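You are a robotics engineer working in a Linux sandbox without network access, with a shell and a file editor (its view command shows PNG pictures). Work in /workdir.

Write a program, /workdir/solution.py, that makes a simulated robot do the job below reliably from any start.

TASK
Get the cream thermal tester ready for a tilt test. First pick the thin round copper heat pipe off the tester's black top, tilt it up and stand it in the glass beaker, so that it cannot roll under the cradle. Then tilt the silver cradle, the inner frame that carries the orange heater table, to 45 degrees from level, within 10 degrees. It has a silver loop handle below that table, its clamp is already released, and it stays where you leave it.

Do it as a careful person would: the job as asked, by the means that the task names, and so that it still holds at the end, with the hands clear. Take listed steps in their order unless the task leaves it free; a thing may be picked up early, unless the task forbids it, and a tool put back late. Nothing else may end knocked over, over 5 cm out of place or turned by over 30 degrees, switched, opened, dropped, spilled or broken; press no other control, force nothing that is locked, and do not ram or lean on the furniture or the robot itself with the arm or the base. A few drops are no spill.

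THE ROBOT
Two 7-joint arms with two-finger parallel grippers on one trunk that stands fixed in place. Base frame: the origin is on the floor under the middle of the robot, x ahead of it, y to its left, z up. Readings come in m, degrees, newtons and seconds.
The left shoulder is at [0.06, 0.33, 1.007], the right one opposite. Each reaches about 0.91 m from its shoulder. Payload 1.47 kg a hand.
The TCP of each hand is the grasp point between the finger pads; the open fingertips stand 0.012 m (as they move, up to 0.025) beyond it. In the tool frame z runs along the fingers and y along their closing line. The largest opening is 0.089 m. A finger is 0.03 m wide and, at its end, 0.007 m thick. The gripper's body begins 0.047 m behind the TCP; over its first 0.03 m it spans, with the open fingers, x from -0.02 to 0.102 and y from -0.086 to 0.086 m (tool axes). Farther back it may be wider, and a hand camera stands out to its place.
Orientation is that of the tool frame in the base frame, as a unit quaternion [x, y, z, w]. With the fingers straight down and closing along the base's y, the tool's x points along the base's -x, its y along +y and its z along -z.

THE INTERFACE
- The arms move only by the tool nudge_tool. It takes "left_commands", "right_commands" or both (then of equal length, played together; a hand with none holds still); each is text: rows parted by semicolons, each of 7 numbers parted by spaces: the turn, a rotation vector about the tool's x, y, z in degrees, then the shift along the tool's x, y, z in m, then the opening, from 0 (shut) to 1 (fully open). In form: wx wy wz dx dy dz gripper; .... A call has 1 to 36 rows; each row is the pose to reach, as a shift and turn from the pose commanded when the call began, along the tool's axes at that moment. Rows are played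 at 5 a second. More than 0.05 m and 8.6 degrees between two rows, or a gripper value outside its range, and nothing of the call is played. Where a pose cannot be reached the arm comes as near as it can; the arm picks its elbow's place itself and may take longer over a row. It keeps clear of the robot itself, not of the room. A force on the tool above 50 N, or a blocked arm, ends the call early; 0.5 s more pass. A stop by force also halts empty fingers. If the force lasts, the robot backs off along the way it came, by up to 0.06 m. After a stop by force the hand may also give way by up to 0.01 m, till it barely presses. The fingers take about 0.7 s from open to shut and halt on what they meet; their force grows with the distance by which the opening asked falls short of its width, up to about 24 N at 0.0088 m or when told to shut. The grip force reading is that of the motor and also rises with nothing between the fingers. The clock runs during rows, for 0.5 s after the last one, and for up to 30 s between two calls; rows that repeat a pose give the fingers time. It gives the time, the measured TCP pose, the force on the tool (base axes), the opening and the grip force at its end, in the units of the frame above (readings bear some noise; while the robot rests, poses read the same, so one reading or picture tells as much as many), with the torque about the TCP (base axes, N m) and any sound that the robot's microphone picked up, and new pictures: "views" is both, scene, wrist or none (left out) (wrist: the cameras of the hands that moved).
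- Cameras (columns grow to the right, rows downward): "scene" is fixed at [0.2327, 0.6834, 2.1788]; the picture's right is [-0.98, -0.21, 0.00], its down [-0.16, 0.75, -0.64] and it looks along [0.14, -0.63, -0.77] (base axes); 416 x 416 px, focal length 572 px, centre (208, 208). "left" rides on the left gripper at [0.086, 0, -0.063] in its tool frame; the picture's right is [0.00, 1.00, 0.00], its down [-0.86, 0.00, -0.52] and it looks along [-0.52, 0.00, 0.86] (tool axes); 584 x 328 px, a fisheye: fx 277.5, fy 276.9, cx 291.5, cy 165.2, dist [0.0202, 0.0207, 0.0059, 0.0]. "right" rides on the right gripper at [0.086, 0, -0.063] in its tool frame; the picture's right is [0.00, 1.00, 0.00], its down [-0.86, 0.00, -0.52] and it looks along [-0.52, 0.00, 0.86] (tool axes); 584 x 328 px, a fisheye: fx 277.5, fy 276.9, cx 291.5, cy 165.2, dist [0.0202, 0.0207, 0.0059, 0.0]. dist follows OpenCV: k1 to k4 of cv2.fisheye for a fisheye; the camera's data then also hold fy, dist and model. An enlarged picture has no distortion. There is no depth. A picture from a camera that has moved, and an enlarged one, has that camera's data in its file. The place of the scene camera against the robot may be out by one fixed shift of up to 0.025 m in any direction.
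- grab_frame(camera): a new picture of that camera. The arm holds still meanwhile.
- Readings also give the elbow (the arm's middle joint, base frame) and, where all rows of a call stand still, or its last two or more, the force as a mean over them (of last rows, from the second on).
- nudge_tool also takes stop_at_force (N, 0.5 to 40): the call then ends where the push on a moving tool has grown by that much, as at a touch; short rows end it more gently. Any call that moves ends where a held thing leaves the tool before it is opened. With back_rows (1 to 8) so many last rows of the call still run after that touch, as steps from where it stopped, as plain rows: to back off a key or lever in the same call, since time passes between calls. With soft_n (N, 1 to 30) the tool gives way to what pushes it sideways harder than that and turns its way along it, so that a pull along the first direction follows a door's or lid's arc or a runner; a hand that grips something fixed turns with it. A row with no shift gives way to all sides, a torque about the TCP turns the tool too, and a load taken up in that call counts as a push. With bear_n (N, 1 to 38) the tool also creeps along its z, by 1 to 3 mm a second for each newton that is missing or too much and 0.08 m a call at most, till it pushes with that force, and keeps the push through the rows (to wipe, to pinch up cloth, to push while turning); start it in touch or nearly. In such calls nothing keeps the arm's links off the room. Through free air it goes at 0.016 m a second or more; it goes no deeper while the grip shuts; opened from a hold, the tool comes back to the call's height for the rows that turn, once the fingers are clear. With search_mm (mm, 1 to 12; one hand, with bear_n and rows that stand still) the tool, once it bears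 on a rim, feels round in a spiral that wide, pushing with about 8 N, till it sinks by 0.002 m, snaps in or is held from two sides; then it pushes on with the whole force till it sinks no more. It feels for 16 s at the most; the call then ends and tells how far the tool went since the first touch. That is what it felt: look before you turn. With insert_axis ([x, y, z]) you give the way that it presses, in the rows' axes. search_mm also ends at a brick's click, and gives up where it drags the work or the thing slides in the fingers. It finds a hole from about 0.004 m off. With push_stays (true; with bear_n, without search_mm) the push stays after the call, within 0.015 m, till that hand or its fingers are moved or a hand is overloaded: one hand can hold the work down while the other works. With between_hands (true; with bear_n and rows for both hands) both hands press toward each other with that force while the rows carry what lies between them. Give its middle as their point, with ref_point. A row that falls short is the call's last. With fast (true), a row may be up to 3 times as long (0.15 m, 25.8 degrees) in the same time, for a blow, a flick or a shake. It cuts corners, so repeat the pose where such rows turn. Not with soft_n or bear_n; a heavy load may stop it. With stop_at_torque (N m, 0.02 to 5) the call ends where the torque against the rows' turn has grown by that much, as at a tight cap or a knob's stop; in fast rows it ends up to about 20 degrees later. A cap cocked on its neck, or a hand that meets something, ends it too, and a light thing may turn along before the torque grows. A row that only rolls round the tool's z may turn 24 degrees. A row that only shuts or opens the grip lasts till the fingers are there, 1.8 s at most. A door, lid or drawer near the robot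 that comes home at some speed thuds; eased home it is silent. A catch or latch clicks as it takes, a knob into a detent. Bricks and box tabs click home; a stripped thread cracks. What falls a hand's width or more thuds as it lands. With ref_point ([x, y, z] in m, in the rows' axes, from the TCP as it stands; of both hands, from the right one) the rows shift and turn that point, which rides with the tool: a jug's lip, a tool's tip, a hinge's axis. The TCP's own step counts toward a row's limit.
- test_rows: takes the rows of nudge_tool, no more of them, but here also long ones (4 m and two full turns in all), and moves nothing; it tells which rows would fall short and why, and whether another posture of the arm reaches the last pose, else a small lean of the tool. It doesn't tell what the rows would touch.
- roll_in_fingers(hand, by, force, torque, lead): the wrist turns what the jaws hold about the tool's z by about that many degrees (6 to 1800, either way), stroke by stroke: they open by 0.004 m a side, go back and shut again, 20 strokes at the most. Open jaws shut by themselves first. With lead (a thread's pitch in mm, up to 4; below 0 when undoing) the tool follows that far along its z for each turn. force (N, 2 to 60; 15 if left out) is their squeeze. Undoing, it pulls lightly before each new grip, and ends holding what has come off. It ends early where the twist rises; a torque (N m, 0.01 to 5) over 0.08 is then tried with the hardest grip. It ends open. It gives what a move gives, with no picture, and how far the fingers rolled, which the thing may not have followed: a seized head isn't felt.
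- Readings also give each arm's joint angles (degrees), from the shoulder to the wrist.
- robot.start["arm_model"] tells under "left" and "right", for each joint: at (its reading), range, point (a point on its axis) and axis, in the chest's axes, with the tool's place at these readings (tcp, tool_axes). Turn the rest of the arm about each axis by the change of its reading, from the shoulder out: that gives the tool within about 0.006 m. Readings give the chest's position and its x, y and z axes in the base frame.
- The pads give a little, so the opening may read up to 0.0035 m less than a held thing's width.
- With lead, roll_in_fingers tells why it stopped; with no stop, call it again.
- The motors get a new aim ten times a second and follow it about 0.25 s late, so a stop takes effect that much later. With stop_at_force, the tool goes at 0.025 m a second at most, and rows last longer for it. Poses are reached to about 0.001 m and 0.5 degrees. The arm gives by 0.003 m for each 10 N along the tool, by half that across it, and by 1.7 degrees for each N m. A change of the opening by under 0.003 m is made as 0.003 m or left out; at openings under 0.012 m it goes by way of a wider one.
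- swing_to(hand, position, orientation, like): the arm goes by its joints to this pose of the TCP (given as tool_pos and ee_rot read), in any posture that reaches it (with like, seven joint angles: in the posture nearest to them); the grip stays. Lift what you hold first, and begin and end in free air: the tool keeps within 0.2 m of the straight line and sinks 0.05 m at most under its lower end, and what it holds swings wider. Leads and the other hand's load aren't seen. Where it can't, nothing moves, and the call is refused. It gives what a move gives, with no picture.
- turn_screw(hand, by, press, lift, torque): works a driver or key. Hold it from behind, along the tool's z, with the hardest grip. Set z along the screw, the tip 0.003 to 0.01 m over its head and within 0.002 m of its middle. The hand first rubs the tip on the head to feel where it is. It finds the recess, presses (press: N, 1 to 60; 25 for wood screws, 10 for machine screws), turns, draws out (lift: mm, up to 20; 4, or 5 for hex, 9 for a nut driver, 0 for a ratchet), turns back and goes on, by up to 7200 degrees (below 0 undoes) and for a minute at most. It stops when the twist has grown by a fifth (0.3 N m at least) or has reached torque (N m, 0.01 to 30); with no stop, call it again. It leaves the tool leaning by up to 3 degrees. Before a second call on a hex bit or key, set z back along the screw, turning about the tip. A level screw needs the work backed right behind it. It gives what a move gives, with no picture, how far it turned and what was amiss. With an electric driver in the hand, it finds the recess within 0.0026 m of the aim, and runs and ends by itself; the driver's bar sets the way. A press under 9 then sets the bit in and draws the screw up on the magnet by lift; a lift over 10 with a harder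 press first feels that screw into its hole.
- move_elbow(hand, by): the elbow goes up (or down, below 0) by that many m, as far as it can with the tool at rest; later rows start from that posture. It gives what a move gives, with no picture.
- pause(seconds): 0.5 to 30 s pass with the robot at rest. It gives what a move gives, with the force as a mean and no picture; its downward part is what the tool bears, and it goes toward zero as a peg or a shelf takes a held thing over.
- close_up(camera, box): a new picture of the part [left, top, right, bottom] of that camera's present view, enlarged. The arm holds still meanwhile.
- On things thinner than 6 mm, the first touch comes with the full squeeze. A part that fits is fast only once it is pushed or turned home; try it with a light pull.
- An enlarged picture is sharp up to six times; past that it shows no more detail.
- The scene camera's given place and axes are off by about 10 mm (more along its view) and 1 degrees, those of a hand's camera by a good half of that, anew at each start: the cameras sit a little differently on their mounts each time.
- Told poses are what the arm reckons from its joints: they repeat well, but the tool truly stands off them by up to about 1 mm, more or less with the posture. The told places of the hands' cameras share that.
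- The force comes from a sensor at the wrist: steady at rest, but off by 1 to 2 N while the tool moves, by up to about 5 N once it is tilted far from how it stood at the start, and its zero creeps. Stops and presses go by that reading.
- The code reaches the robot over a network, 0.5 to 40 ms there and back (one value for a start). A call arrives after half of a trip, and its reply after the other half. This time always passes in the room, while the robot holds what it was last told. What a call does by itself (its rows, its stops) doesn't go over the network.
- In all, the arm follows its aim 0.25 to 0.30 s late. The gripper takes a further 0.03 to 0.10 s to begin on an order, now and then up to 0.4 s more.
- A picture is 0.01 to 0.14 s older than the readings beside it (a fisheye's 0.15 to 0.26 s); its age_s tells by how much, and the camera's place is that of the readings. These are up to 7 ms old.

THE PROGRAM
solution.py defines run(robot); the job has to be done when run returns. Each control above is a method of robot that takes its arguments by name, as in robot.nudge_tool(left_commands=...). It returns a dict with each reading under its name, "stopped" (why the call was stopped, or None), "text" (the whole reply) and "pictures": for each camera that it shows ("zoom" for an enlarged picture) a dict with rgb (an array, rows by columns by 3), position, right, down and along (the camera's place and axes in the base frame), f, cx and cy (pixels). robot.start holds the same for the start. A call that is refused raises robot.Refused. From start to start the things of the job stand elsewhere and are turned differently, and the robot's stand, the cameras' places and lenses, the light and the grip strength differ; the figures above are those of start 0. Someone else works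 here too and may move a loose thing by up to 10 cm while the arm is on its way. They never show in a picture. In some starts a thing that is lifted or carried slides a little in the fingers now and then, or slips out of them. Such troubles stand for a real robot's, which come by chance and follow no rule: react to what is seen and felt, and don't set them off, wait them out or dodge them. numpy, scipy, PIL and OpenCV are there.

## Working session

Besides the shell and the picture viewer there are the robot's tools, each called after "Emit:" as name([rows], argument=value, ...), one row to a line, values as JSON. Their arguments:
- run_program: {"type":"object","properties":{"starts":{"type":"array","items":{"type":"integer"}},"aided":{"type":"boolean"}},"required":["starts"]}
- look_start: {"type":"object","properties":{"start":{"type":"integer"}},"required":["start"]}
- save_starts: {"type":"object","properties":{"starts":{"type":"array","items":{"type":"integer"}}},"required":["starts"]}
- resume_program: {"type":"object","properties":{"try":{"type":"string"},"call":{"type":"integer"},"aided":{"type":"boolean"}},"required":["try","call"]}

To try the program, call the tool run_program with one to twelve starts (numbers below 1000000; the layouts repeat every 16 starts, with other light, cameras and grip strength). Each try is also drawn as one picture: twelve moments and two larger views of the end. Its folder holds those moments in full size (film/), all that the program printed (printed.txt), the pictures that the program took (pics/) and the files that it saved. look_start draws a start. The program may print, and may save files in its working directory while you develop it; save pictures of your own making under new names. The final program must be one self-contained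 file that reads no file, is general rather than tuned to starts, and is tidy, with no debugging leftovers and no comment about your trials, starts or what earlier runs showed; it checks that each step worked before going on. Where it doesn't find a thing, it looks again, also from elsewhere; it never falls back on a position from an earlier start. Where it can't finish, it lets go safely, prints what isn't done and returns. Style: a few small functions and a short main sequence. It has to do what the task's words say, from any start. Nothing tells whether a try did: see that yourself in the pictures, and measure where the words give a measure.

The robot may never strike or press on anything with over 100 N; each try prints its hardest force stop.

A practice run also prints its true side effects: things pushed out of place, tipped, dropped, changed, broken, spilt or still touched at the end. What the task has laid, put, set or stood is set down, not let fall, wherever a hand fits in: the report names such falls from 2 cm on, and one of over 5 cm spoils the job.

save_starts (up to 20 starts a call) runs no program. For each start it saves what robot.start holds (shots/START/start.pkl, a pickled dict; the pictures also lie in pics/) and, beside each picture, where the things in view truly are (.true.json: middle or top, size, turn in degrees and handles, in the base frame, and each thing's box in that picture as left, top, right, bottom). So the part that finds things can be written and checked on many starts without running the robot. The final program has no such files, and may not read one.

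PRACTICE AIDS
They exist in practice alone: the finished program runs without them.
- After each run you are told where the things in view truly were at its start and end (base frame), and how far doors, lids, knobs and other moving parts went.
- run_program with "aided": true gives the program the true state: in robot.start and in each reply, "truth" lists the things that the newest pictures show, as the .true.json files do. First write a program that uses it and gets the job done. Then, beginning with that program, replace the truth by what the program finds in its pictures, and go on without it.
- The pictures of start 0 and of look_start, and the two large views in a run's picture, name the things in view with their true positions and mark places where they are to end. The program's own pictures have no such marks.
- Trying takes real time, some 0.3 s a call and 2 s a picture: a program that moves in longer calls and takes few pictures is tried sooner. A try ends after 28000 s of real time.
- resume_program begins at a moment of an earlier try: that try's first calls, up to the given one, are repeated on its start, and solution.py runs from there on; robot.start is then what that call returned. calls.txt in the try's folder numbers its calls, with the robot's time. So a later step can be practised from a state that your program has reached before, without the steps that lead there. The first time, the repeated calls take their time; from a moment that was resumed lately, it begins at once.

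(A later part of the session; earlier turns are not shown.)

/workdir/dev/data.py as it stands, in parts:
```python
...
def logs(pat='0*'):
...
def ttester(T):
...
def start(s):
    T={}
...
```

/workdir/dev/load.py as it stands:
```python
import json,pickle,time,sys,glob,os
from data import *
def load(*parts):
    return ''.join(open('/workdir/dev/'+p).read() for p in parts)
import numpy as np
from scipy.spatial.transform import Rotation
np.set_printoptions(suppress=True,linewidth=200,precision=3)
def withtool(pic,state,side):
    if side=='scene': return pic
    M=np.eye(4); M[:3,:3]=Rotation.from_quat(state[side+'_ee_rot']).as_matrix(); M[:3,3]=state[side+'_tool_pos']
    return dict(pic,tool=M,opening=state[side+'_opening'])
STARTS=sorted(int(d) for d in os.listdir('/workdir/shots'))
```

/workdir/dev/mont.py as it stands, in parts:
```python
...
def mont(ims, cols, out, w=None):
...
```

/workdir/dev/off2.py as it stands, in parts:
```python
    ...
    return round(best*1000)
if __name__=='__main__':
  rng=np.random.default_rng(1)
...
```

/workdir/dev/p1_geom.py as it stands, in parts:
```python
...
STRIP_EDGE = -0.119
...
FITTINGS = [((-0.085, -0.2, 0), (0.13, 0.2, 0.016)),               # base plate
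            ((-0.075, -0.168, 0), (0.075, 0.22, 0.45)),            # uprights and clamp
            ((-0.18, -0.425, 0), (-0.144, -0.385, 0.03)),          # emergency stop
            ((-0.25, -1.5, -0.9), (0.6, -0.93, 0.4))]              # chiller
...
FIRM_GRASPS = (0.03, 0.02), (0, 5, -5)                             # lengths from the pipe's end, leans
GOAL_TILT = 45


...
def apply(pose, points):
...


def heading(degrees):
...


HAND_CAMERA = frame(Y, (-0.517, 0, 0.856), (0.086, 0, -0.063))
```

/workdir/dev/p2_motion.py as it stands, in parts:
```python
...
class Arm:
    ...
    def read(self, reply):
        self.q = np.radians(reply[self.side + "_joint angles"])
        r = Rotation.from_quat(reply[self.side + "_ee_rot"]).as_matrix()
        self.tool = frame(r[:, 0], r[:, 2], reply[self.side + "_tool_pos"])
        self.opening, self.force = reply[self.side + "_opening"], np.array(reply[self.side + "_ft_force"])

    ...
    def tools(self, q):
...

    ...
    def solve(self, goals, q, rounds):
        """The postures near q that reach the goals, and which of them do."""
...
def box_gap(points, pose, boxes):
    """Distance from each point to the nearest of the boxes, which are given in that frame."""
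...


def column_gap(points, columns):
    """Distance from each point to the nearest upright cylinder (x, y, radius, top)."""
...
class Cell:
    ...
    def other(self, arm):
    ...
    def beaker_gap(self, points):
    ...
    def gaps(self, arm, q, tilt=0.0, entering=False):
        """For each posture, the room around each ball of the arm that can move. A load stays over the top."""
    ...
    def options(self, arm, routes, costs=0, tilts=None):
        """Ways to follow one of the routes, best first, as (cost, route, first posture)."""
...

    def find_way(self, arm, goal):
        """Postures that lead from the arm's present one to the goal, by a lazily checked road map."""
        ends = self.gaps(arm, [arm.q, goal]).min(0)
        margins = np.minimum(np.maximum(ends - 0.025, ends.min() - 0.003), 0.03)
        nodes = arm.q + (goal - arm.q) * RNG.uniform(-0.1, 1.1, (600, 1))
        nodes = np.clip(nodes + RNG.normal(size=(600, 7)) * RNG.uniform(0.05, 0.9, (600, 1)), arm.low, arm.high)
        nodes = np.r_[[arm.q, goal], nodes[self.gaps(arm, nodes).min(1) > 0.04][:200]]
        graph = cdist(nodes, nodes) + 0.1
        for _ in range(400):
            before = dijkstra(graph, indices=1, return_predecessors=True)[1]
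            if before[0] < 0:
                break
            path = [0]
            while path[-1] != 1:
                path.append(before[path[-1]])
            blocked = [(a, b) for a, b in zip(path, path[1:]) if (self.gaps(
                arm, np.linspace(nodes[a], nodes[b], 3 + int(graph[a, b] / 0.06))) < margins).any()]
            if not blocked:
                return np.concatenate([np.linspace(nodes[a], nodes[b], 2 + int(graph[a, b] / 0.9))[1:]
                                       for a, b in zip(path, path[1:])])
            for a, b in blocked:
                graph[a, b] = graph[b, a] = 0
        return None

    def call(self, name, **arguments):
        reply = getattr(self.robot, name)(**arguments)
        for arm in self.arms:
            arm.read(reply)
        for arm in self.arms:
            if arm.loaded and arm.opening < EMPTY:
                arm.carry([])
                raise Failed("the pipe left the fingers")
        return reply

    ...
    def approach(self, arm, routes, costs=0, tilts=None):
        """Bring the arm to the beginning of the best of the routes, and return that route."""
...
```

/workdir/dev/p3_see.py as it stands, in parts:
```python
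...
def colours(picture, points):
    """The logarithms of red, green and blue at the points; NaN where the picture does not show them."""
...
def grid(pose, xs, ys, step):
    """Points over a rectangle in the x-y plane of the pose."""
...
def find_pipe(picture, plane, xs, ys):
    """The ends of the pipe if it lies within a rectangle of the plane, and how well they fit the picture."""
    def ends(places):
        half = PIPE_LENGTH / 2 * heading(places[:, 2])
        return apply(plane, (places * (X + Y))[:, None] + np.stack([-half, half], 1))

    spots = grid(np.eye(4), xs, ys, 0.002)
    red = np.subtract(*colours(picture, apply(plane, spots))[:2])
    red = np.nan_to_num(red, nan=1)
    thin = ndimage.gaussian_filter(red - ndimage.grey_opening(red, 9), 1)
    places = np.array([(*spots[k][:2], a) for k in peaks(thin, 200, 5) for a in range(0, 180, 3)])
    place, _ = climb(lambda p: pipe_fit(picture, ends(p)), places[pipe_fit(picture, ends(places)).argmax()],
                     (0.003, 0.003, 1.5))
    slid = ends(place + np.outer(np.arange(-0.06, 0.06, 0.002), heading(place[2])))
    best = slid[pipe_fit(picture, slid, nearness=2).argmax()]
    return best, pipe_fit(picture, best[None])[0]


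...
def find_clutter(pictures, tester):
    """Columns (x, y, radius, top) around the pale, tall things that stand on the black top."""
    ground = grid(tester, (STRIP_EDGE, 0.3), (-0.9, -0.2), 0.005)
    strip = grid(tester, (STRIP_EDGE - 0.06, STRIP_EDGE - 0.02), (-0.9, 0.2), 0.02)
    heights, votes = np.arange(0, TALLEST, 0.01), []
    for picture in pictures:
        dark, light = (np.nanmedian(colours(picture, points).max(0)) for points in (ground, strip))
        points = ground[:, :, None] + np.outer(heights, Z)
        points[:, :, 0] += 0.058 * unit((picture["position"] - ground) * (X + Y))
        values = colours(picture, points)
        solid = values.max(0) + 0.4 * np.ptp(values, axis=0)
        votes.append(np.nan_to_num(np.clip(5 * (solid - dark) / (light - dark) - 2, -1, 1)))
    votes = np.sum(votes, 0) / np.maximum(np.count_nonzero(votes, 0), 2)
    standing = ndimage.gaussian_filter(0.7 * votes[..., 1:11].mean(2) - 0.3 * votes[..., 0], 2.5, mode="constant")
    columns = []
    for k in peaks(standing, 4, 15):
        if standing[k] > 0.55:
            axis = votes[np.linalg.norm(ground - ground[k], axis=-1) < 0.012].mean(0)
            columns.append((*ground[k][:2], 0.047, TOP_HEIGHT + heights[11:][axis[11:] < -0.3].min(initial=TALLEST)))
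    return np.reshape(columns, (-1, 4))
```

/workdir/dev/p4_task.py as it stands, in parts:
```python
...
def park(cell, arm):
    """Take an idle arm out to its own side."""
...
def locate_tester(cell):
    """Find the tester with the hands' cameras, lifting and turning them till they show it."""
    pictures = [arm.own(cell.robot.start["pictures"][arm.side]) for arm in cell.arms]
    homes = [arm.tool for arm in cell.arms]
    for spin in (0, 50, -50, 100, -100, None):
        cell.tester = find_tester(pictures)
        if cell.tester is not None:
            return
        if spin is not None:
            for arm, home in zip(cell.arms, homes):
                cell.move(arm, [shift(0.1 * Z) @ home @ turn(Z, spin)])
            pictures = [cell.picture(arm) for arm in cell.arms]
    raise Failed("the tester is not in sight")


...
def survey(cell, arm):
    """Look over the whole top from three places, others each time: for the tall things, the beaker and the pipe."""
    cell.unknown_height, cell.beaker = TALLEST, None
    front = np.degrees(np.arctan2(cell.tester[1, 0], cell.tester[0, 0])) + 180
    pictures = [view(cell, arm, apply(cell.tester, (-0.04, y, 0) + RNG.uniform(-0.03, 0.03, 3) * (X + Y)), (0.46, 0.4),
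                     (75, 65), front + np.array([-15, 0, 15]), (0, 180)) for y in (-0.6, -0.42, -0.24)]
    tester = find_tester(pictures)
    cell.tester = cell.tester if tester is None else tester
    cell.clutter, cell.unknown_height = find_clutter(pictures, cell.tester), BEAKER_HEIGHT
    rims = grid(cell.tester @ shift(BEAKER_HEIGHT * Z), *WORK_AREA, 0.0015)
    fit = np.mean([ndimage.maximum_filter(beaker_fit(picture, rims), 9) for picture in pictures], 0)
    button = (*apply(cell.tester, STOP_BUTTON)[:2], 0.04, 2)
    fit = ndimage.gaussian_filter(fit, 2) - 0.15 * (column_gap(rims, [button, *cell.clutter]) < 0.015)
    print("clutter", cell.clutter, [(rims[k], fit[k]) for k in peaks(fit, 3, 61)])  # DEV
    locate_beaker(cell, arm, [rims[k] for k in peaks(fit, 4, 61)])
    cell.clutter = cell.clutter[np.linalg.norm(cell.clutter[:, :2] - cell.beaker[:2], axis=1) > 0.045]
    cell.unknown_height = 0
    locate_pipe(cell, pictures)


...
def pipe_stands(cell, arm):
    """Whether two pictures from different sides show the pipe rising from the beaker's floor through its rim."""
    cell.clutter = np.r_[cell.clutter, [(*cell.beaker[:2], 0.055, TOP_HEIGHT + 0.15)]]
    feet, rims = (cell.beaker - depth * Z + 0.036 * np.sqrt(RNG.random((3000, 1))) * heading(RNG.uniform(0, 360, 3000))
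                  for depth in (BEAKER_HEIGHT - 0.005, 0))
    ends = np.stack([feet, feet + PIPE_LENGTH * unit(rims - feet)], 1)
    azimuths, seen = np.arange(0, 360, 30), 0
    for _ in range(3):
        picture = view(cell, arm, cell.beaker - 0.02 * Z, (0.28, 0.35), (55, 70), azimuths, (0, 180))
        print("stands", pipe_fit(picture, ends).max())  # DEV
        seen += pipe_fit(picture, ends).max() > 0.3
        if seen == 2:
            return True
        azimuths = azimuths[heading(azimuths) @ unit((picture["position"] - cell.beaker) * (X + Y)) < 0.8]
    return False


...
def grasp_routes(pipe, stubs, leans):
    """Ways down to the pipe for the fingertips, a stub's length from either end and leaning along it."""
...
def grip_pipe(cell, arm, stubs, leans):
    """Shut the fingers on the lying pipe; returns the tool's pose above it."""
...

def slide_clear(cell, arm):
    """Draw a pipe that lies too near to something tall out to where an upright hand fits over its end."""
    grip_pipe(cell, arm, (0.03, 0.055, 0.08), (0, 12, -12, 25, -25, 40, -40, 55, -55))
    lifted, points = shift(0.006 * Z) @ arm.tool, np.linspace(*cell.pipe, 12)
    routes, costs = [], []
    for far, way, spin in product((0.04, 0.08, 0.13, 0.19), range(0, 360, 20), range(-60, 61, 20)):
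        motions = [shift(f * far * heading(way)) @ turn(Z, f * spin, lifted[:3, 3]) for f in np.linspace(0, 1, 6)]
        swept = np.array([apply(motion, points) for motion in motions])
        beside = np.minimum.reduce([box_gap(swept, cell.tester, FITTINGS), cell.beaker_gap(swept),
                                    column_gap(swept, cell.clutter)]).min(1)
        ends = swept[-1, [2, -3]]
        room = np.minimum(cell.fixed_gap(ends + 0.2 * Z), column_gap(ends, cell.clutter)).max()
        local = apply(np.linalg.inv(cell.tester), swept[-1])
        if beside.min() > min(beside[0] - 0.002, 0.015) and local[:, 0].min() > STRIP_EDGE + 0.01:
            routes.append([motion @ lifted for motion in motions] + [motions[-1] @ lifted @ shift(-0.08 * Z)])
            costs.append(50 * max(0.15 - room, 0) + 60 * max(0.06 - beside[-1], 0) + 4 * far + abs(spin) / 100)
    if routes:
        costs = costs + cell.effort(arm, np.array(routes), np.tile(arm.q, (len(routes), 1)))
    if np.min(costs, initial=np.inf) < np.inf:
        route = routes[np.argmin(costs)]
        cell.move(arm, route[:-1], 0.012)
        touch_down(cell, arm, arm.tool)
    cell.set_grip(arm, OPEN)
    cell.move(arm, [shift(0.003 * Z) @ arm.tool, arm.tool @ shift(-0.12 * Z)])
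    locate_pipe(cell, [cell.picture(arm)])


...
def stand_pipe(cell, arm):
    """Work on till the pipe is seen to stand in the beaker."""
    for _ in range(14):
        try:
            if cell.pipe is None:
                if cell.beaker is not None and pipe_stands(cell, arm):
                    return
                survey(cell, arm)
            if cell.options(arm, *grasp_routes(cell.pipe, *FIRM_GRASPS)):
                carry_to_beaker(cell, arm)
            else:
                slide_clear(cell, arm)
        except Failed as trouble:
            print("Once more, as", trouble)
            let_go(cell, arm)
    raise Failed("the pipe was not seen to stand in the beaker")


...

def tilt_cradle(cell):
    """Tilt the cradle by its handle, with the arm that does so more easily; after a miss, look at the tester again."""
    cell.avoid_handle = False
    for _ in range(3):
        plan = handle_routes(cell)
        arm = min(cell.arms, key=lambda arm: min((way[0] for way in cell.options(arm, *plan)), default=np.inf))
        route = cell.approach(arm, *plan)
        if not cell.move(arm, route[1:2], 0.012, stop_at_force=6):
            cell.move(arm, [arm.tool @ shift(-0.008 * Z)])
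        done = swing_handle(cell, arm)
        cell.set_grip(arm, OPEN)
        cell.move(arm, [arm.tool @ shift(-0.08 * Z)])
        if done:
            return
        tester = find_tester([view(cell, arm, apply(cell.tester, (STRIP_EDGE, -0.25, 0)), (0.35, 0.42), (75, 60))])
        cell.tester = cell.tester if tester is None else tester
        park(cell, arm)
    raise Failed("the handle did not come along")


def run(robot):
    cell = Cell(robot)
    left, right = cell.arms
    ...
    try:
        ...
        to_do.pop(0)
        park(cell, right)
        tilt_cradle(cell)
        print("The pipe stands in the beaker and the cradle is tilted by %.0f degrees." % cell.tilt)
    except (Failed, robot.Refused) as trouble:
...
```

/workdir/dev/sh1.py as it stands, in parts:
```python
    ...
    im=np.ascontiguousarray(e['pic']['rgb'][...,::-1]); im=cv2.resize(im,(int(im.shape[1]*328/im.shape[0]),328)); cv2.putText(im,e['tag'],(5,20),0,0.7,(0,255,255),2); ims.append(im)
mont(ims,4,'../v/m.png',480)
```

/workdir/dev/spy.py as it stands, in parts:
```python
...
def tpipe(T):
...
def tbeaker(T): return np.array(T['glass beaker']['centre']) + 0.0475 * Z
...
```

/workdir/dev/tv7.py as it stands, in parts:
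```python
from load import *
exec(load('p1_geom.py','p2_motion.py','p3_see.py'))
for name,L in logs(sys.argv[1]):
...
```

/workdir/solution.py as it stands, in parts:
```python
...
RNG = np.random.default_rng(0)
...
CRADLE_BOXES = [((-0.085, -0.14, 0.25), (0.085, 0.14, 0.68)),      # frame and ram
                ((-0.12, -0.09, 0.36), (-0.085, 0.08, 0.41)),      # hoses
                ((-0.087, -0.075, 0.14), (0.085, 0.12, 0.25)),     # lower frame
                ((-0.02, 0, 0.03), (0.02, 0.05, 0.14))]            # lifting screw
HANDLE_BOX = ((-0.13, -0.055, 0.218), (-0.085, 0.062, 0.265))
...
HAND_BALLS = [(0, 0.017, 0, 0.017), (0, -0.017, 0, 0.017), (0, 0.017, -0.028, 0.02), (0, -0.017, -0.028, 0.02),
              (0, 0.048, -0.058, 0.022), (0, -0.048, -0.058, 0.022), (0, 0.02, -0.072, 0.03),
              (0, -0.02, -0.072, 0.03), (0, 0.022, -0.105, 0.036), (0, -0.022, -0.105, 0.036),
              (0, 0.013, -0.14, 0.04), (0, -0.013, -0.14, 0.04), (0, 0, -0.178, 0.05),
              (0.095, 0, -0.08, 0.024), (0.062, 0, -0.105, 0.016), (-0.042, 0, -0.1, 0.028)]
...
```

```bash
cd /workdir/dev; cat > off.py <<'E'
from load import *
exec(''.join(l for l in load('p1_geom.py','p2_motion.py','p3_see.py','p4_task.py').splitlines(True) if '# DEV' not in l))
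def parse(T):
    tester=ttester(T); cl=np.array([[*apply(tester,[0.035,-0.465,0])[:2],0.047,1.08],[*apply(tester,[0.093,-0.38,0])[:2],0.047,1.161]])
    return tester,tpipe(T),tbeaker(T),cl
class Fake:
    class Refused(Exception): pass
    def __init__(s,n):
        s.start,T=start(n); s.state=dict(s.start,stopped=None); s.n=0; s.tester,s.pipe,s.beaker,s.cl=parse(T); s.held=None; s.ev=[]; s.standing=False
    def put(s,hand,q):
        a=s.cell.arms[hand=='right']; M=a.tools(q)[0]
        s.state.update({hand+'_joint angles':np.degrees(q),hand+'_tool_pos':M[:3,3],hand+'_ee_rot':Rotation.from_matrix(M[:3,:3]).as_quat(),'stopped':None})
        if s.held is not None and hand=='right': s.pipe=apply(M,s.held)
        return M
    def swing_to(s,hand,position,orientation,like):
        s.put(hand,np.radians(like)); s.n+=1; return s.state
    def grab_frame(s,camera):
        a=s.cell.arms[camera=='right']; return {'pictures':{camera:{'position':(a.tool@HAND_CAMERA)[:3,3]}}}
    def nudge_tool(s,stop_at_force=None,**k):
        (key,text),=k.items(); hand=key[:-9]; a=s.cell.arms[hand=='right']; q=a.q[None]
        for r in np.array([r.split() for r in text.split(';')],float):
            M=np.eye(4); M[:3,:3]=Rotation.from_rotvec(r[:3],degrees=True).as_matrix(); M[:3,3]=r[3:6]
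            q,ok=a.solve((a.tool@M)[None],q,8); M=s.put(hand,q[0])
            if r[6]==0:
                s.state[hand+'_opening']=0.008
                if s.held is None and not s.standing: s.held=apply(np.linalg.inv(M),s.pipe)
            else:
                s.state[hand+'_opening']=0.035
                if s.held is not None:
                    s.held=None; s.standing=abs(s.pipe[0,2]-s.pipe[1,2])>0.1
            low=apply(M,[(0.015,0,0.025),(-0.015,0,0.025)])[:,2].min()
            if stop_at_force and (low<0.911 or (s.held is not None and s.pipe[:,2].min()<0.913)): s.state['stopped']='touch'; break
        return s.state
def find_tester(p): return F.tester
def find_clutter(p,t): return F.cl
def beaker_fit(p,rims): return 0.8*np.exp(-(np.linalg.norm(rims-F.beaker,axis=-1)/0.02)**2)
def find_pipe(p,*a):
    e=F.pipe.copy(); e[:,2]=0.915; return e,0.6
def pipe_fit(p,ends): return np.array([0.6*F.standing])
_sc,_cb=slide_clear,carry_to_beaker
def slide_clear(c,a):
    p=F.pipe.mean(0); F.ev.append('slide'); _sc(c,a); F.ev.append('%.2f'%np.linalg.norm(F.pipe.mean(0)-p))
def carry_to_beaker(c,a): F.ev.append('carry'); _cb(c,a)
_C=Cell
def Cell(r): r.cell=_C(r); return r.cell
def print(*a): F.ev.append(' '.join(map(str,a))[:60].replace('Once more, as','!').replace('The pipe stands in the beaker and the cradle is tilted by','OK'))
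import builtins
if __name__=='__main__':
    seed=int(sys.argv[1]); rng=np.random.default_rng(seed)
    for n in [int(a) for a in sys.argv[2:]] or range(16):
        t0=time.time(); F=Fake(n)
        while seed:
            p=F.pipe+rng.uniform(0.05,0.1)*heading(rng.uniform(0,360)); pts=np.linspace(*p,20); loc=apply(np.linalg.inv(F.tester),pts)
            if min(box_gap(pts,F.tester,FITTINGS).min(),column_gap(pts,[*F.cl,(*F.beaker[:2],0.0355,2)]).min())>0.012 and loc[:,0].min()>-0.205: F.pipe=p; break
        loc=apply(np.linalg.inv(F.tester),F.pipe)[:,:2].ravel()
        run(F); builtins.print(n,loc.round(2),F.n,*F.ev,round(time.time()-t0),flush=True)
E
export OMP_NUM_THREADS=1 OPENBLAS_NUM_THREADS=1; (timeout 550 python3 off.py 0 0 1 2 3 4 5 6 7 > o1.txt 2>&1 &  timeout 550 python3 off.py 0 8 9 10 11 12 13 14 15 > o2.txt 2>&1; wait); cat o1.txt o2.txt | cut -c1-300
```

```text
0 [-0.02 -0.26 -0.13 -0.39] 34 carry OK 46 28
1 [-0.03 -0.37 -0.06 -0.53] 32 slide 0.13 carry OK 46 24
2 [ 0.18 -0.27  0.02 -0.29] 10 slide ! the right arm finds no clear way slide ! the right arm finds no clear way slide ! the right arm finds no clear way slide ! the right arm finds no clear way slide ! the right arm finds no clear way slide ! the right arm finds no clear way slide ! the right arm f
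3 [-0.06 -0.22 -0.15 -0.35] 28 carry OK 46 10
4 [-0.2  -0.07 -0.1  -0.19] 30 carry OK 46 10
5 [-0.19 -0.48 -0.03 -0.5 ] 32 carry OK 46 10
6 [-0.14 -0.27 -0.02 -0.38] 28 carry OK 46 11
7 [-0.19 -0.21 -0.14 -0.06] 25 carry Not done: tilting the cradle (the right arm finds no clear w 42
8 [-0.04 -0.26  0.12 -0.23] 30 carry OK 46 12
9 [-0.13 -0.14 -0.18 -0.3 ] 33 carry OK 46 11
10 [ 0.   -0.26 -0.15 -0.2 ] 32 carry OK 46 40
11 [-0.16 -0.21 -0.15 -0.05] 29 carry OK 46 11
12 [-0.08 -0.45 -0.22 -0.54] 22 carry Not done: tilting the cradle (the right arm finds no clear w 43
13 [-0.2  -0.21 -0.06 -0.28] 29 carry OK 46 11
14 [-0.08 -0.21 -0.22 -0.27] 29 carry OK 46 11
15 [-0.19 -0.04 -0.11 -0.18] 29 slide 0.00 slide 0.00 slide 0.00 slide 0.00 slide 0.00 slide 0.00 slide 0.00 slide 0.00 slide 0.00 slide 0.00 slide 0.00 slide 0.00 slide 0.00 slide 0.00 Not done: standing the pipe in the beaker and tilting the cr 29
```

```bash
cd /workdir/dev; cat > dbg1.py <<'E'
import off; from off import *
import builtins; P=builtins.print
_fw=off._C.find_way
def fw(c,a,g):
    w=_fw(c,a,g)
    if w is None:
        G=c.gaps(a,[a.q,g]); P('no way',np.degrees(a.q).round(),np.degrees(g).round(),G.min(1),G.argmin(1),len(G[0]),apply(np.linalg.inv(c.tester),a.tool[:3,3]))
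    return w
off._C.find_way=fw
for n in map(int,sys.argv[1:]):
    off.F=Fake(n); run(off.F); P(n,off.F.ev[:6])
E
timeout 500 python3 dbg1.py 7 12 2 | cut -c1-220 | uniq -w 60 | head -30
```

```text
no way [ -47.   42. -132.   47.   65.  147.  143.] [ 79.   3.  -6. 119. -99.  75.  33.] [0.169 0.095] [29 17] 32 [-0.562 -0.82   0.396]
no way [ -47.   42. -132.   47.   65.  147.  143.] [-140.   -4. -146.  119. -100.   77.   33.] [0.169 0.095] [29 16] 32 [-0.562 -0.82   0.396]
no way [ -47.   42. -132.   47.   65.  147.  143.] [  57.    3.   16.  119. -100.   76.   33.] [0.169 0.095] [29 16] 32 [-0.562 -0.82   0.396]
no way [ -47.   42. -132.   47.   65.  147.  143.] [104.   4. -32. 119. -98.  74.  34.] [0.169 0.095] [29 16] 32 [-0.562 -0.82   0.396]
no way [ -47.   42. -132.   47.   65.  147.  143.] [  37.    4.   37.  119. -101.   78.   33.] [0.169 0.095] [29 16] 32 [-0.562 -0.82   0.396]
7 ['carry', 'OK 46']
12 ['carry', 'OK 46']
2 ['slide', '! the right arm finds no clear way', 'slide', '! the right arm finds no clear way', 'slide', '! the right arm finds no clear way']
```

```bash
cd /workdir/dev; cat > dbg2.py <<'E'
import off; from off import *
import builtins; P=builtins.print
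n=int(sys.argv[1]); F=off.F=Fake(n); c=Cell(F); c.tester,c.beaker,c.clutter,c.unknown_height=F.tester,F.beaker,F.cl,0
P(apply(np.linalg.inv(c.tester),c.beaker),apply(np.linalg.inv(c.tester),F.pipe))
stubs=(0.015,0.03,0.055,0.08); leans=(0,6,-6,12,-12,18,-18,25,-25,40,-40,55,-55)
R,_=grasp_routes(F.pipe,stubs,leans); H=np.array(HAND_BALLS); out=[]
for key,r in zip(product((0,1),stubs,leans,(-1,1)),R):
    b=np.array([apply(p,H[:,:3]) for p in r])
    g=[(x-H[:,3]).min() for x in(box_gap(b,c.tester,FITTINGS+CRADLE_BOXES+[HANDLE_BOX]),column_gap(b,c.clutter[:1]),column_gap(b,c.clutter[1:]),c.beaker_gap(b))]
    out.append((min(g),key,np.round(g,3)))
for o in sorted(out,key=lambda o:-o[0])[:14]: P(o[1:], len(c.options(c.arms[1],[R[list(product((0,1),stubs,leans,(-1,1))).index(o[1])]])))
E
python3 dbg2.py 2; python3 dbg2.py 15
```

```text
[-0.047 -0.245  0.093] [[ 0.178 -0.27   0.003]
 [ 0.02  -0.29   0.003]]
((0, 0.015, 55, 1), array([0.059, 0.172, 0.07 , 0.179])) 0
((0, 0.015, -55, -1), array([0.059, 0.172, 0.07 , 0.179])) 0
((0, 0.015, -40, -1), array([0.057, 0.168, 0.066, 0.174])) 0
((0, 0.015, 40, 1), array([0.057, 0.159, 0.056, 0.16 ])) 0
((0, 0.015, -25, -1), array([0.054, 0.158, 0.061, 0.168])) 0
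((0, 0.015, -18, -1), array([0.052, 0.15 , 0.052, 0.154])) 0
((0, 0.03, 55, 1), array([0.051, 0.161, 0.058, 0.164])) 0
((0, 0.03, -55, -1), array([0.051, 0.161, 0.058, 0.164])) 0
((0, 0.03, -40, -1), array([0.049, 0.157, 0.055, 0.16 ])) 0
((0, 0.03, -25, -1), array([0.047, 0.146, 0.047, 0.153])) 0
((0, 0.03, 40, 1), array([0.049, 0.149, 0.047, 0.146])) 0
((0, 0.015, -12, -1), array([0.05 , 0.143, 0.044, 0.141])) 0
((0, 0.055, 55, 1), array([0.043, 0.144, 0.041, 0.14 ])) 0
((0, 0.055, -55, -1), array([0.043, 0.144, 0.041, 0.14 ])) 0
[-0.072 -0.659  0.093] [[-0.187 -0.044  0.005]
 [-0.109 -0.184  0.005]]
((0, 0.015, -55, -1), array([0.075, 0.42 , 0.378, 0.576])) 0
((0, 0.015, 55, 1), array([0.069, 0.42 , 0.378, 0.576])) 0
((0, 0.03, -55, -1), array([0.067, 0.405, 0.363, 0.561])) 0
((0, 0.015, -40, -1), array([0.067, 0.415, 0.373, 0.571])) 0
((0, 0.03, 55, 1), array([0.064, 0.405, 0.363, 0.561])) 0
((0, 0.03, -40, -1), array([0.06 , 0.4  , 0.358, 0.556])) 0
((0, 0.055, -55, -1), array([0.055, 0.38 , 0.339, 0.537])) 0
((0, 0.055, 55, 1), array([0.052, 0.38 , 0.339, 0.537])) 0
((0, 0.055, -40, -1), array([0.048, 0.375, 0.334, 0.533])) 35
((0, 0.015, 40, 1), array([0.045, 0.386, 0.348, 0.552])) 0
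((0, 0.08, -55, -1), array([0.043, 0.355, 0.314, 0.514])) 0
((1, 0.08, -55, 1), array([0.043, 0.355, 0.314, 0.514])) 0
((0, 0.08, 55, 1), array([0.042, 0.355, 0.314, 0.514])) 3
((1, 0.08, 55, -1), array([0.042, 0.355, 0.314, 0.514])) 6
```

```bash
cd /workdir/dev; cat >> dbg2.py <<'E'
P('--- reachable')
a=c.arms[1]; res=[]
for (m,key,g),r in zip(out,R):
    q,ok=a.solve(np.tile(r[-1],(150,1,1)),RNG.uniform(a.low,a.high,(150,7)),40)
    if ok.any():
        G=c.gaps(a,q[ok]); k=G.min(1).argmax(); res.append((G[k].min(),G[k].argmin(),key,g))
for o in sorted(res,key=lambda o:-o[0])[:12]: P(round(o[0],3),*o[1:])
P(len(a.body),(a.link>1).sum(),a.points[0],F.pipe)
E
python3 dbg2.py 2 | sed -n '/---/,$p'; python3 dbg2.py 15 | sed -n '/---/,$p'
```

```text
--- reachable
0.011 16 (0, 0.015, -6, 1) [0.047 0.109 0.011 0.054]
0.009 11 (0, 0.03, -25, -1) [0.047 0.146 0.047 0.153]
0.009 11 (0, 0.015, -18, -1) [0.052 0.15  0.052 0.154]
0.009 11 (0, 0.055, -25, -1) [0.044 0.126 0.025 0.129]
0.009 15 (0, 0.03, -6, 1) [ 0.043  0.106 -0.     0.041]
0.009 15 (0, 0.03, 6, -1) [ 0.043  0.107 -0.     0.086]
0.007 12 (0, 0.03, -18, -1) [0.046 0.138 0.038 0.14 ]
0.006 20 (1, 0.015, 6, 1) [0.051 0.059 0.006 0.008]
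0.006 10 (0, 0.015, -25, -1) [0.054 0.158 0.061 0.168]
0.005 15 (0, 0.015, -12, 1) [ 0.046  0.103 -0.004  0.045]
0.005 11 (0, 0.015, 12, -1) [ 0.046  0.103 -0.004  0.087]
0.002 29 (1, 0.03, -18, -1) [0.052 0.059 0.008 0.002]
21 32 [ 0.06  -0.33   1.007] [[ 0.523 -0.679  0.914]
 [ 0.397 -0.581  0.914]]
--- reachable
0.016 17 (0, 0.055, -25, -1) [0.018 0.362 0.324 0.527]
0.016 17 (0, 0.015, -25, -1) [0.034 0.402 0.363 0.565]
0.016 17 (0, 0.055, 25, 1) [0.018 0.309 0.273 0.479]
0.016 17 (0, 0.03, 25, 1) [0.023 0.334 0.297 0.502]
0.016 17 (0, 0.015, 25, 1) [0.025 0.349 0.312 0.516]
0.016 17 (0, 0.03, -25, -1) [0.028 0.387 0.348 0.551]
0.015 16 (0, 0.055, 40, 1) [0.027 0.346 0.309 0.514]
0.015 16 (0, 0.03, 18, 1) [0.014 0.318 0.281 0.486]
0.015 17 (0, 0.015, -18, -1) [0.021 0.385 0.347 0.549]
0.015 16 (0, 0.015, 18, 1) [0.02  0.333 0.296 0.5  ]
0.015 17 (0, 0.03, -18, -1) [0.014 0.37  0.332 0.535]
0.015 16 (0, 0.015, 40, 1) [0.045 0.386 0.348 0.552]
21 32 [ 0.06  -0.33   1.007] [[ 0.485  0.066  0.916]
 [ 0.563 -0.074  0.916]]
```

```bash
cd /workdir/dev; cat > tv9.py <<'E'
from load import *
exec(load('p1_geom.py','p2_motion.py','p3_see.py'))
H=[0.03,0.06,0.09,0.12,0.14,0.16,0.18,0.2,0.22,0.24]; acc=0; cnt=0
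for name,L in logs('011*'):
    tt=ttester(L[-1]['truth']); g=grid(tt,(-0.03,0.19),(-0.55,-0.27),0.002); pts=g[:,:,None]+np.outer(H,Z)
    for e in L:
        if e['cam']=='scene' or e['zoom'] or e['tag'] in('handle','tilted'): continue
        p=withtool(e['pic'],e['state'],e['cam']); v=colours(p,pts); s=v.max(0)+0.8*np.ptp(v,axis=0)
        acc=acc+np.nan_to_num(s>4.95)*1.0; cnt=cnt+np.isfinite(s)
m=acc/np.maximum(cnt,1); ims=[]
for k,h in enumerate(H):
    im=cv2.resize(cv2.applyColorMap((np.clip((m[...,k]-0.5)*2,0,1)*255).astype(np.uint8),cv2.COLORMAP_VIRIDIS),None,fx=2,fy=2)
    px=lambda p:(int((p[1]+0.55)*1000),int((p[0]+0.03)*1000))
    cv2.circle(im,px((0.043,-0.465)),43,(255,0,255),1); cv2.circle(im,px((0.093,-0.38)),47,(0,0,255),1); cv2.putText(im,str(h),(5,15),0,0.5,(255,255,255)); ims.append(im)
mont(ims,5,'../v/m.png')
E
python3 tv9.py
```

```text
(no output)
```

View /workdir/v/m.png

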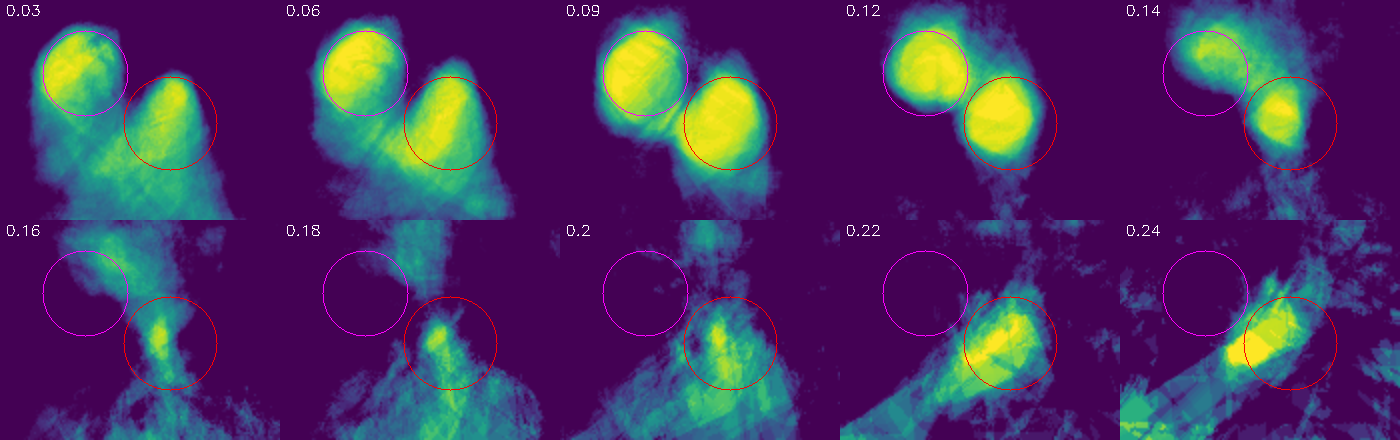

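```bash
cd /workdir/dev; python3 - <<'E'
s=open('p2_motion.py').read()
a=s.index('    def find_way'); b=s.index('    def call(')
s=s[:a]+'''    def find_way(self, arm, goal):
        """Postures that lead from the arm's present one to the goal, by a lazily checked road map; or None."""
        def clear(a, b):
            return (self.gaps(arm, np.linspace(nodes[a], nodes[b], 3 + int(lengths[a, b] / 0.06))) >= margins).all()

        ends = self.gaps(arm, [arm.q, goal]).min(0)
        margins = np.minimum(np.maximum(ends - 0.025, ends.min() - 0.003), 0.03)
        nodes = arm.q + (goal - arm.q) * RNG.uniform(-0.1, 1.1, (900, 1))
        nodes = np.clip(nodes + RNG.normal(size=(900, 7)) * RNG.uniform(0.05, 1.0, (900, 1)), arm.low, arm.high)
        nodes = np.r_[[arm.q, goal], nodes[(self.gaps(arm, nodes) > margins + 0.01).all(1)][:300]]
        lengths = cdist(nodes, nodes)
        graph = lengths ** 2 + 0.3
        for _ in range(300):
            before = dijkstra(graph, indices=1, return_predecessors=True)[1]
            if before[0] < 0:
                break
            path = [0]
            while path[-1] != 1:
                path.append(before[path[-1]])
            blocked = [(a, b) for a, b in zip(path, path[1:]) if not clear(a, b)]
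            if not blocked:
                way = []
                while len(path) > 1:
                    k = next(k for k in range(len(path) - 1, 0, -1) if clear(path[0], path[k]))
                    way.extend(np.linspace(nodes[path[0]], nodes[path[k]], 2 + int(lengths[path[0], path[k]] / 0.9))[1:])
                    path = path[k:]
                return np.array(way)
            for a, b in blocked:
                graph[a, b] = graph[b, a] = 0
        return None

'''+s[b:]
open('p2_motion.py','w').write(s)
s=open('p4_task.py').read()
s=s.replace("grip_pipe(cell, arm, (0.03, 0.055, 0.08), (0, 12, -12, 25, -25, 40, -40, 55, -55))","grip_pipe(cell, arm, *LEANING_GRASPS)")
s=s.replace("product((0.04, 0.08, 0.13, 0.19), range(0, 360, 20), range(-60, 61, 20))","product((0.04, 0.08, 0.12, 0.17, 0.23), range(0, 360, 20), range(-60, 61, 20))")
s=s.replace('''        local = apply(np.linalg.inv(cell.tester), swept[-1])
        if beside.min() > min(beside[0] - 0.002, 0.015) and local[:, 0].min() > STRIP_EDGE + 0.01:
''','''        on_strip = STRIP_EDGE - apply(np.linalg.inv(cell.tester), swept[-1])[:, 0].min()
        if beside.min() > min(beside[0] - 0.002, 0.015) and on_strip < 0.055:
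''')
s=s.replace("+ 4 * far + abs(spin) / 100)","+ 20 * max(on_strip + 0.01, 0)\n                         + 4 * far + abs(spin) / 100)")
s=s.replace('''            else:
                slide_clear(cell, arm)
''','''            elif cell.options(arm, *grasp_routes(cell.pipe, *LEANING_GRASPS)):
                slide_clear(cell, arm)
            else:
                cell.clutter[:, 2] = np.maximum(cell.clutter[:, 2] - 0.006, 0.03)
''')
s=s.replace('''        park(cell, right)
        tilt_cradle''','''        tilt_cradle''')
s=s.replace('''        route = cell.approach(arm, *plan)
''','''        park(cell, cell.other(arm))
        route = cell.approach(arm, *plan)
''')
s=s.replace('''        cell.tester = cell.tester if tester is None else tester
        park(cell, arm)
''','''        cell.tester = cell.tester if tester is None else tester
''')
open('p4_task.py','w').write(s)
s=open('p1_geom.py').read()
s=s.replace("GOAL_TILT = 45\n","LEANING_GRASPS = (0.03, 0.055, 0.08), (0, 12, -12, 25, -25, 40, -40, 55, -55)\nGOAL_TILT = 45\n")
open('p1_geom.py','w').write(s)
s=open('p3_see.py').read()
s=s.replace("0.047, TOP","0.045, TOP"); open('p3_see.py','w').write(s)
s=open('off.py').read()
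s=s.replace("0.047,1.08],[*apply(tester,[0.093,-0.38,0])[:2],0.047","0.045,1.08],[*apply(tester,[0.09,-0.38,0])[:2],0.045").replace("return F.cl\n","return F.cl.copy()\n"); open('off.py','w').write(s)
E
export OMP_NUM_THREADS=1 OPENBLAS_NUM_THREADS=1; (timeout 560 python3 off.py 0 > o1.txt 2>&1 &  timeout 560 python3 off.py 1 > o2.txt 2>&1; wait); cat o1.txt o2.txt | cut -c1-200
```

```text
0 [-0.02 -0.26 -0.13 -0.39] 24 carry OK 46 11
1 [-0.03 -0.37 -0.06 -0.53] 23 slide 0.17 carry OK 46 15
2 [ 0.18 -0.27  0.02 -0.29] 27 carry OK 46 13
3 [-0.06 -0.22 -0.15 -0.35] 25 carry OK 46 11
4 [-0.2  -0.07 -0.1  -0.19] 26 carry OK 46 13
5 [-0.19 -0.48 -0.03 -0.5 ] 25 carry OK 46 11
6 [-0.14 -0.27 -0.02 -0.38] 27 carry OK 46 12
7 [-0.19 -0.21 -0.14 -0.06] 24 carry OK 45 13
8 [-0.04 -0.26  0.12 -0.23] 24 carry OK 46 11
9 [-0.13 -0.14 -0.18 -0.3 ] 29 carry OK 46 10
10 [ 0.   -0.26 -0.15 -0.2 ] 24 carry OK 46 11
11 [-0.16 -0.21 -0.15 -0.05] 26 carry OK 46 11
12 [-0.08 -0.45 -0.22 -0.54] 27 carry OK 46 11
13 [-0.2  -0.21 -0.06 -0.28] 23 carry OK 46 11
14 [-0.08 -0.21 -0.22 -0.27] 26 carry OK 46 11
15 [-0.19 -0.04 -0.11 -0.18] 29 slide 0.22 carry OK 46 14
0 [ 0.05 -0.29 -0.05 -0.41] 31 slide 0.04 carry OK 46 14
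1 [-0.09 -0.34 -0.11 -0.5 ] 23 carry OK 46 13
2 [ 0.09 -0.29 -0.07 -0.31] 10 Not done: standing the pipe in the beaker and tilting the cr 21
3 [-0.04 -0.28 -0.13 -0.41] 27 carry OK 46 12
4 [-0.19 -0.15 -0.08 -0.27] 25 carry OK 46 12
5 [-0.12 -0.52  0.04 -0.54] 27 carry OK 46 12
6 [-0.19 -0.28 -0.07 -0.39] 25 carry OK 46 12
7 [-0.2  -0.13 -0.15  0.02] 27 carry OK 46 10
8 [-0.1  -0.33  0.06 -0.3 ] 29 carry OK 46 22
9 [-0.13 -0.22 -0.18 -0.37] 30 carry OK 46 10
10 [ 0.03 -0.31 -0.12 -0.25] 25 carry OK 46 11
11 [-0.14 -0.27 -0.13 -0.11] 27 carry OK 46 11
12 [-0.03 -0.42 -0.17 -0.51] 24 carry OK 46 10
13 [-0.14 -0.29  0.   -0.35] 24 carry OK 46 11
14 [ 0.01 -0.23 -0.13 -0.29] 27 carry OK 46 12
15 [-0.18  0.04 -0.11 -0.1 ] 13 Not done: standing the pipe in the beaker and tilting the cr 18
```

```bash
cd /workdir/dev; cat > spy.py <<'E'


import pickle, builtins, sys
np.set_printoptions(suppress=True, linewidth=200, precision=4)
_out = open('trace.txt', 'w')
def print(*a):
    builtins.print(*a, file=_out, flush=True)
    if str(a[0])[:4] in ('Once', 'Not ', 'The '): builtins.print(*a)
def _tags():
    f, t = sys._getframe(2), []
    while f: t.append(f.f_code.co_name); f = f.f_back
    return [n for n in t if n in ('locate_tester', 'locate_beaker', 'survey', 'pipe_stands', 'correction', 'grip_pipe', 'slide_clear', 'lower_into_beaker', 'carry_to_beaker', 'let_go', 'tilt_cradle', 'park')] or ['run']
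class Spy:
    def __init__(s, robot):
        s.r = robot; s.start = robot.start; s.Refused = robot.Refused; s.T = {t['name']: t for t in robot.start.get('truth', [])}; s.last = robot.start; s.n = 0
        s.log = [dict(tag='start', cam=c, zoom=False, pic=p, truth=dict(s.T), state={a: b for a, b in robot.start.items() if a not in ('pictures', 'text', 'truth')}) for c, p in robot.start['pictures'].items()]
    def __getattr__(s, name):
        def f(**k):
            tag = _tags()[0]; s.n += 1
            try: r = getattr(s.r, name)(**k)
            except s.r.Refused as e:
                print('  REFUSED', s.n, tag, name, str(e)[:100]); raise
            if 'clock' in r: s.last = r
            for t in r.get('truth', []):
                o = s.T.get(t['name'])
                if o and 'size' in t and np.linalg.norm(np.subtract(o['centre'], t['centre'])) > 0.004:
                    print('  MOVED', s.n, tag, t['name'], o['centre'], '->', t['centre'], o['yaw'], t['yaw'], t['tilt'])
                s.T[t['name']] = t
            if r['stopped']: print('  stop', s.n, tag, name, r['stopped'][:100])
            for key in r:
                if 'sound' in key or 'heard' in key: print('  ', s.n, key, r[key])
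            for c, p in r['pictures'].items():
                print('  pic', s.n, len(s.log), tag, s.last['clock'])
                s.log.append(dict(tag=tag, cam=k.get('camera', c), zoom=c == 'zoom', pic=p, truth=dict(s.T), state={a: b for a, b in s.last.items() if a not in ('pictures', 'text', 'truth')}))
            return r
        return f

_run = run
def run(robot):
    S = Spy(robot)
    try: _run(S)
    finally: pickle.dump(S.log, open('log.pkl', 'wb'))
E
cat > build.py <<'E'
import sys
s=''.join(open('/workdir/dev/'+p).read() for p in('p1_geom.py','p2_motion.py','p3_see.py','p4_task.py'))
if sys.argv[1]=='final': s=''.join(l for l in s.splitlines(True) if '# DEV' not in l)
else: s+=open('/workdir/dev/spy.py').read()
compile(s,'s','exec'); open('/workdir/solution.py','w').write(s); print(len(s.splitlines()))
E
python3 build.py dev
```

```text
883
```

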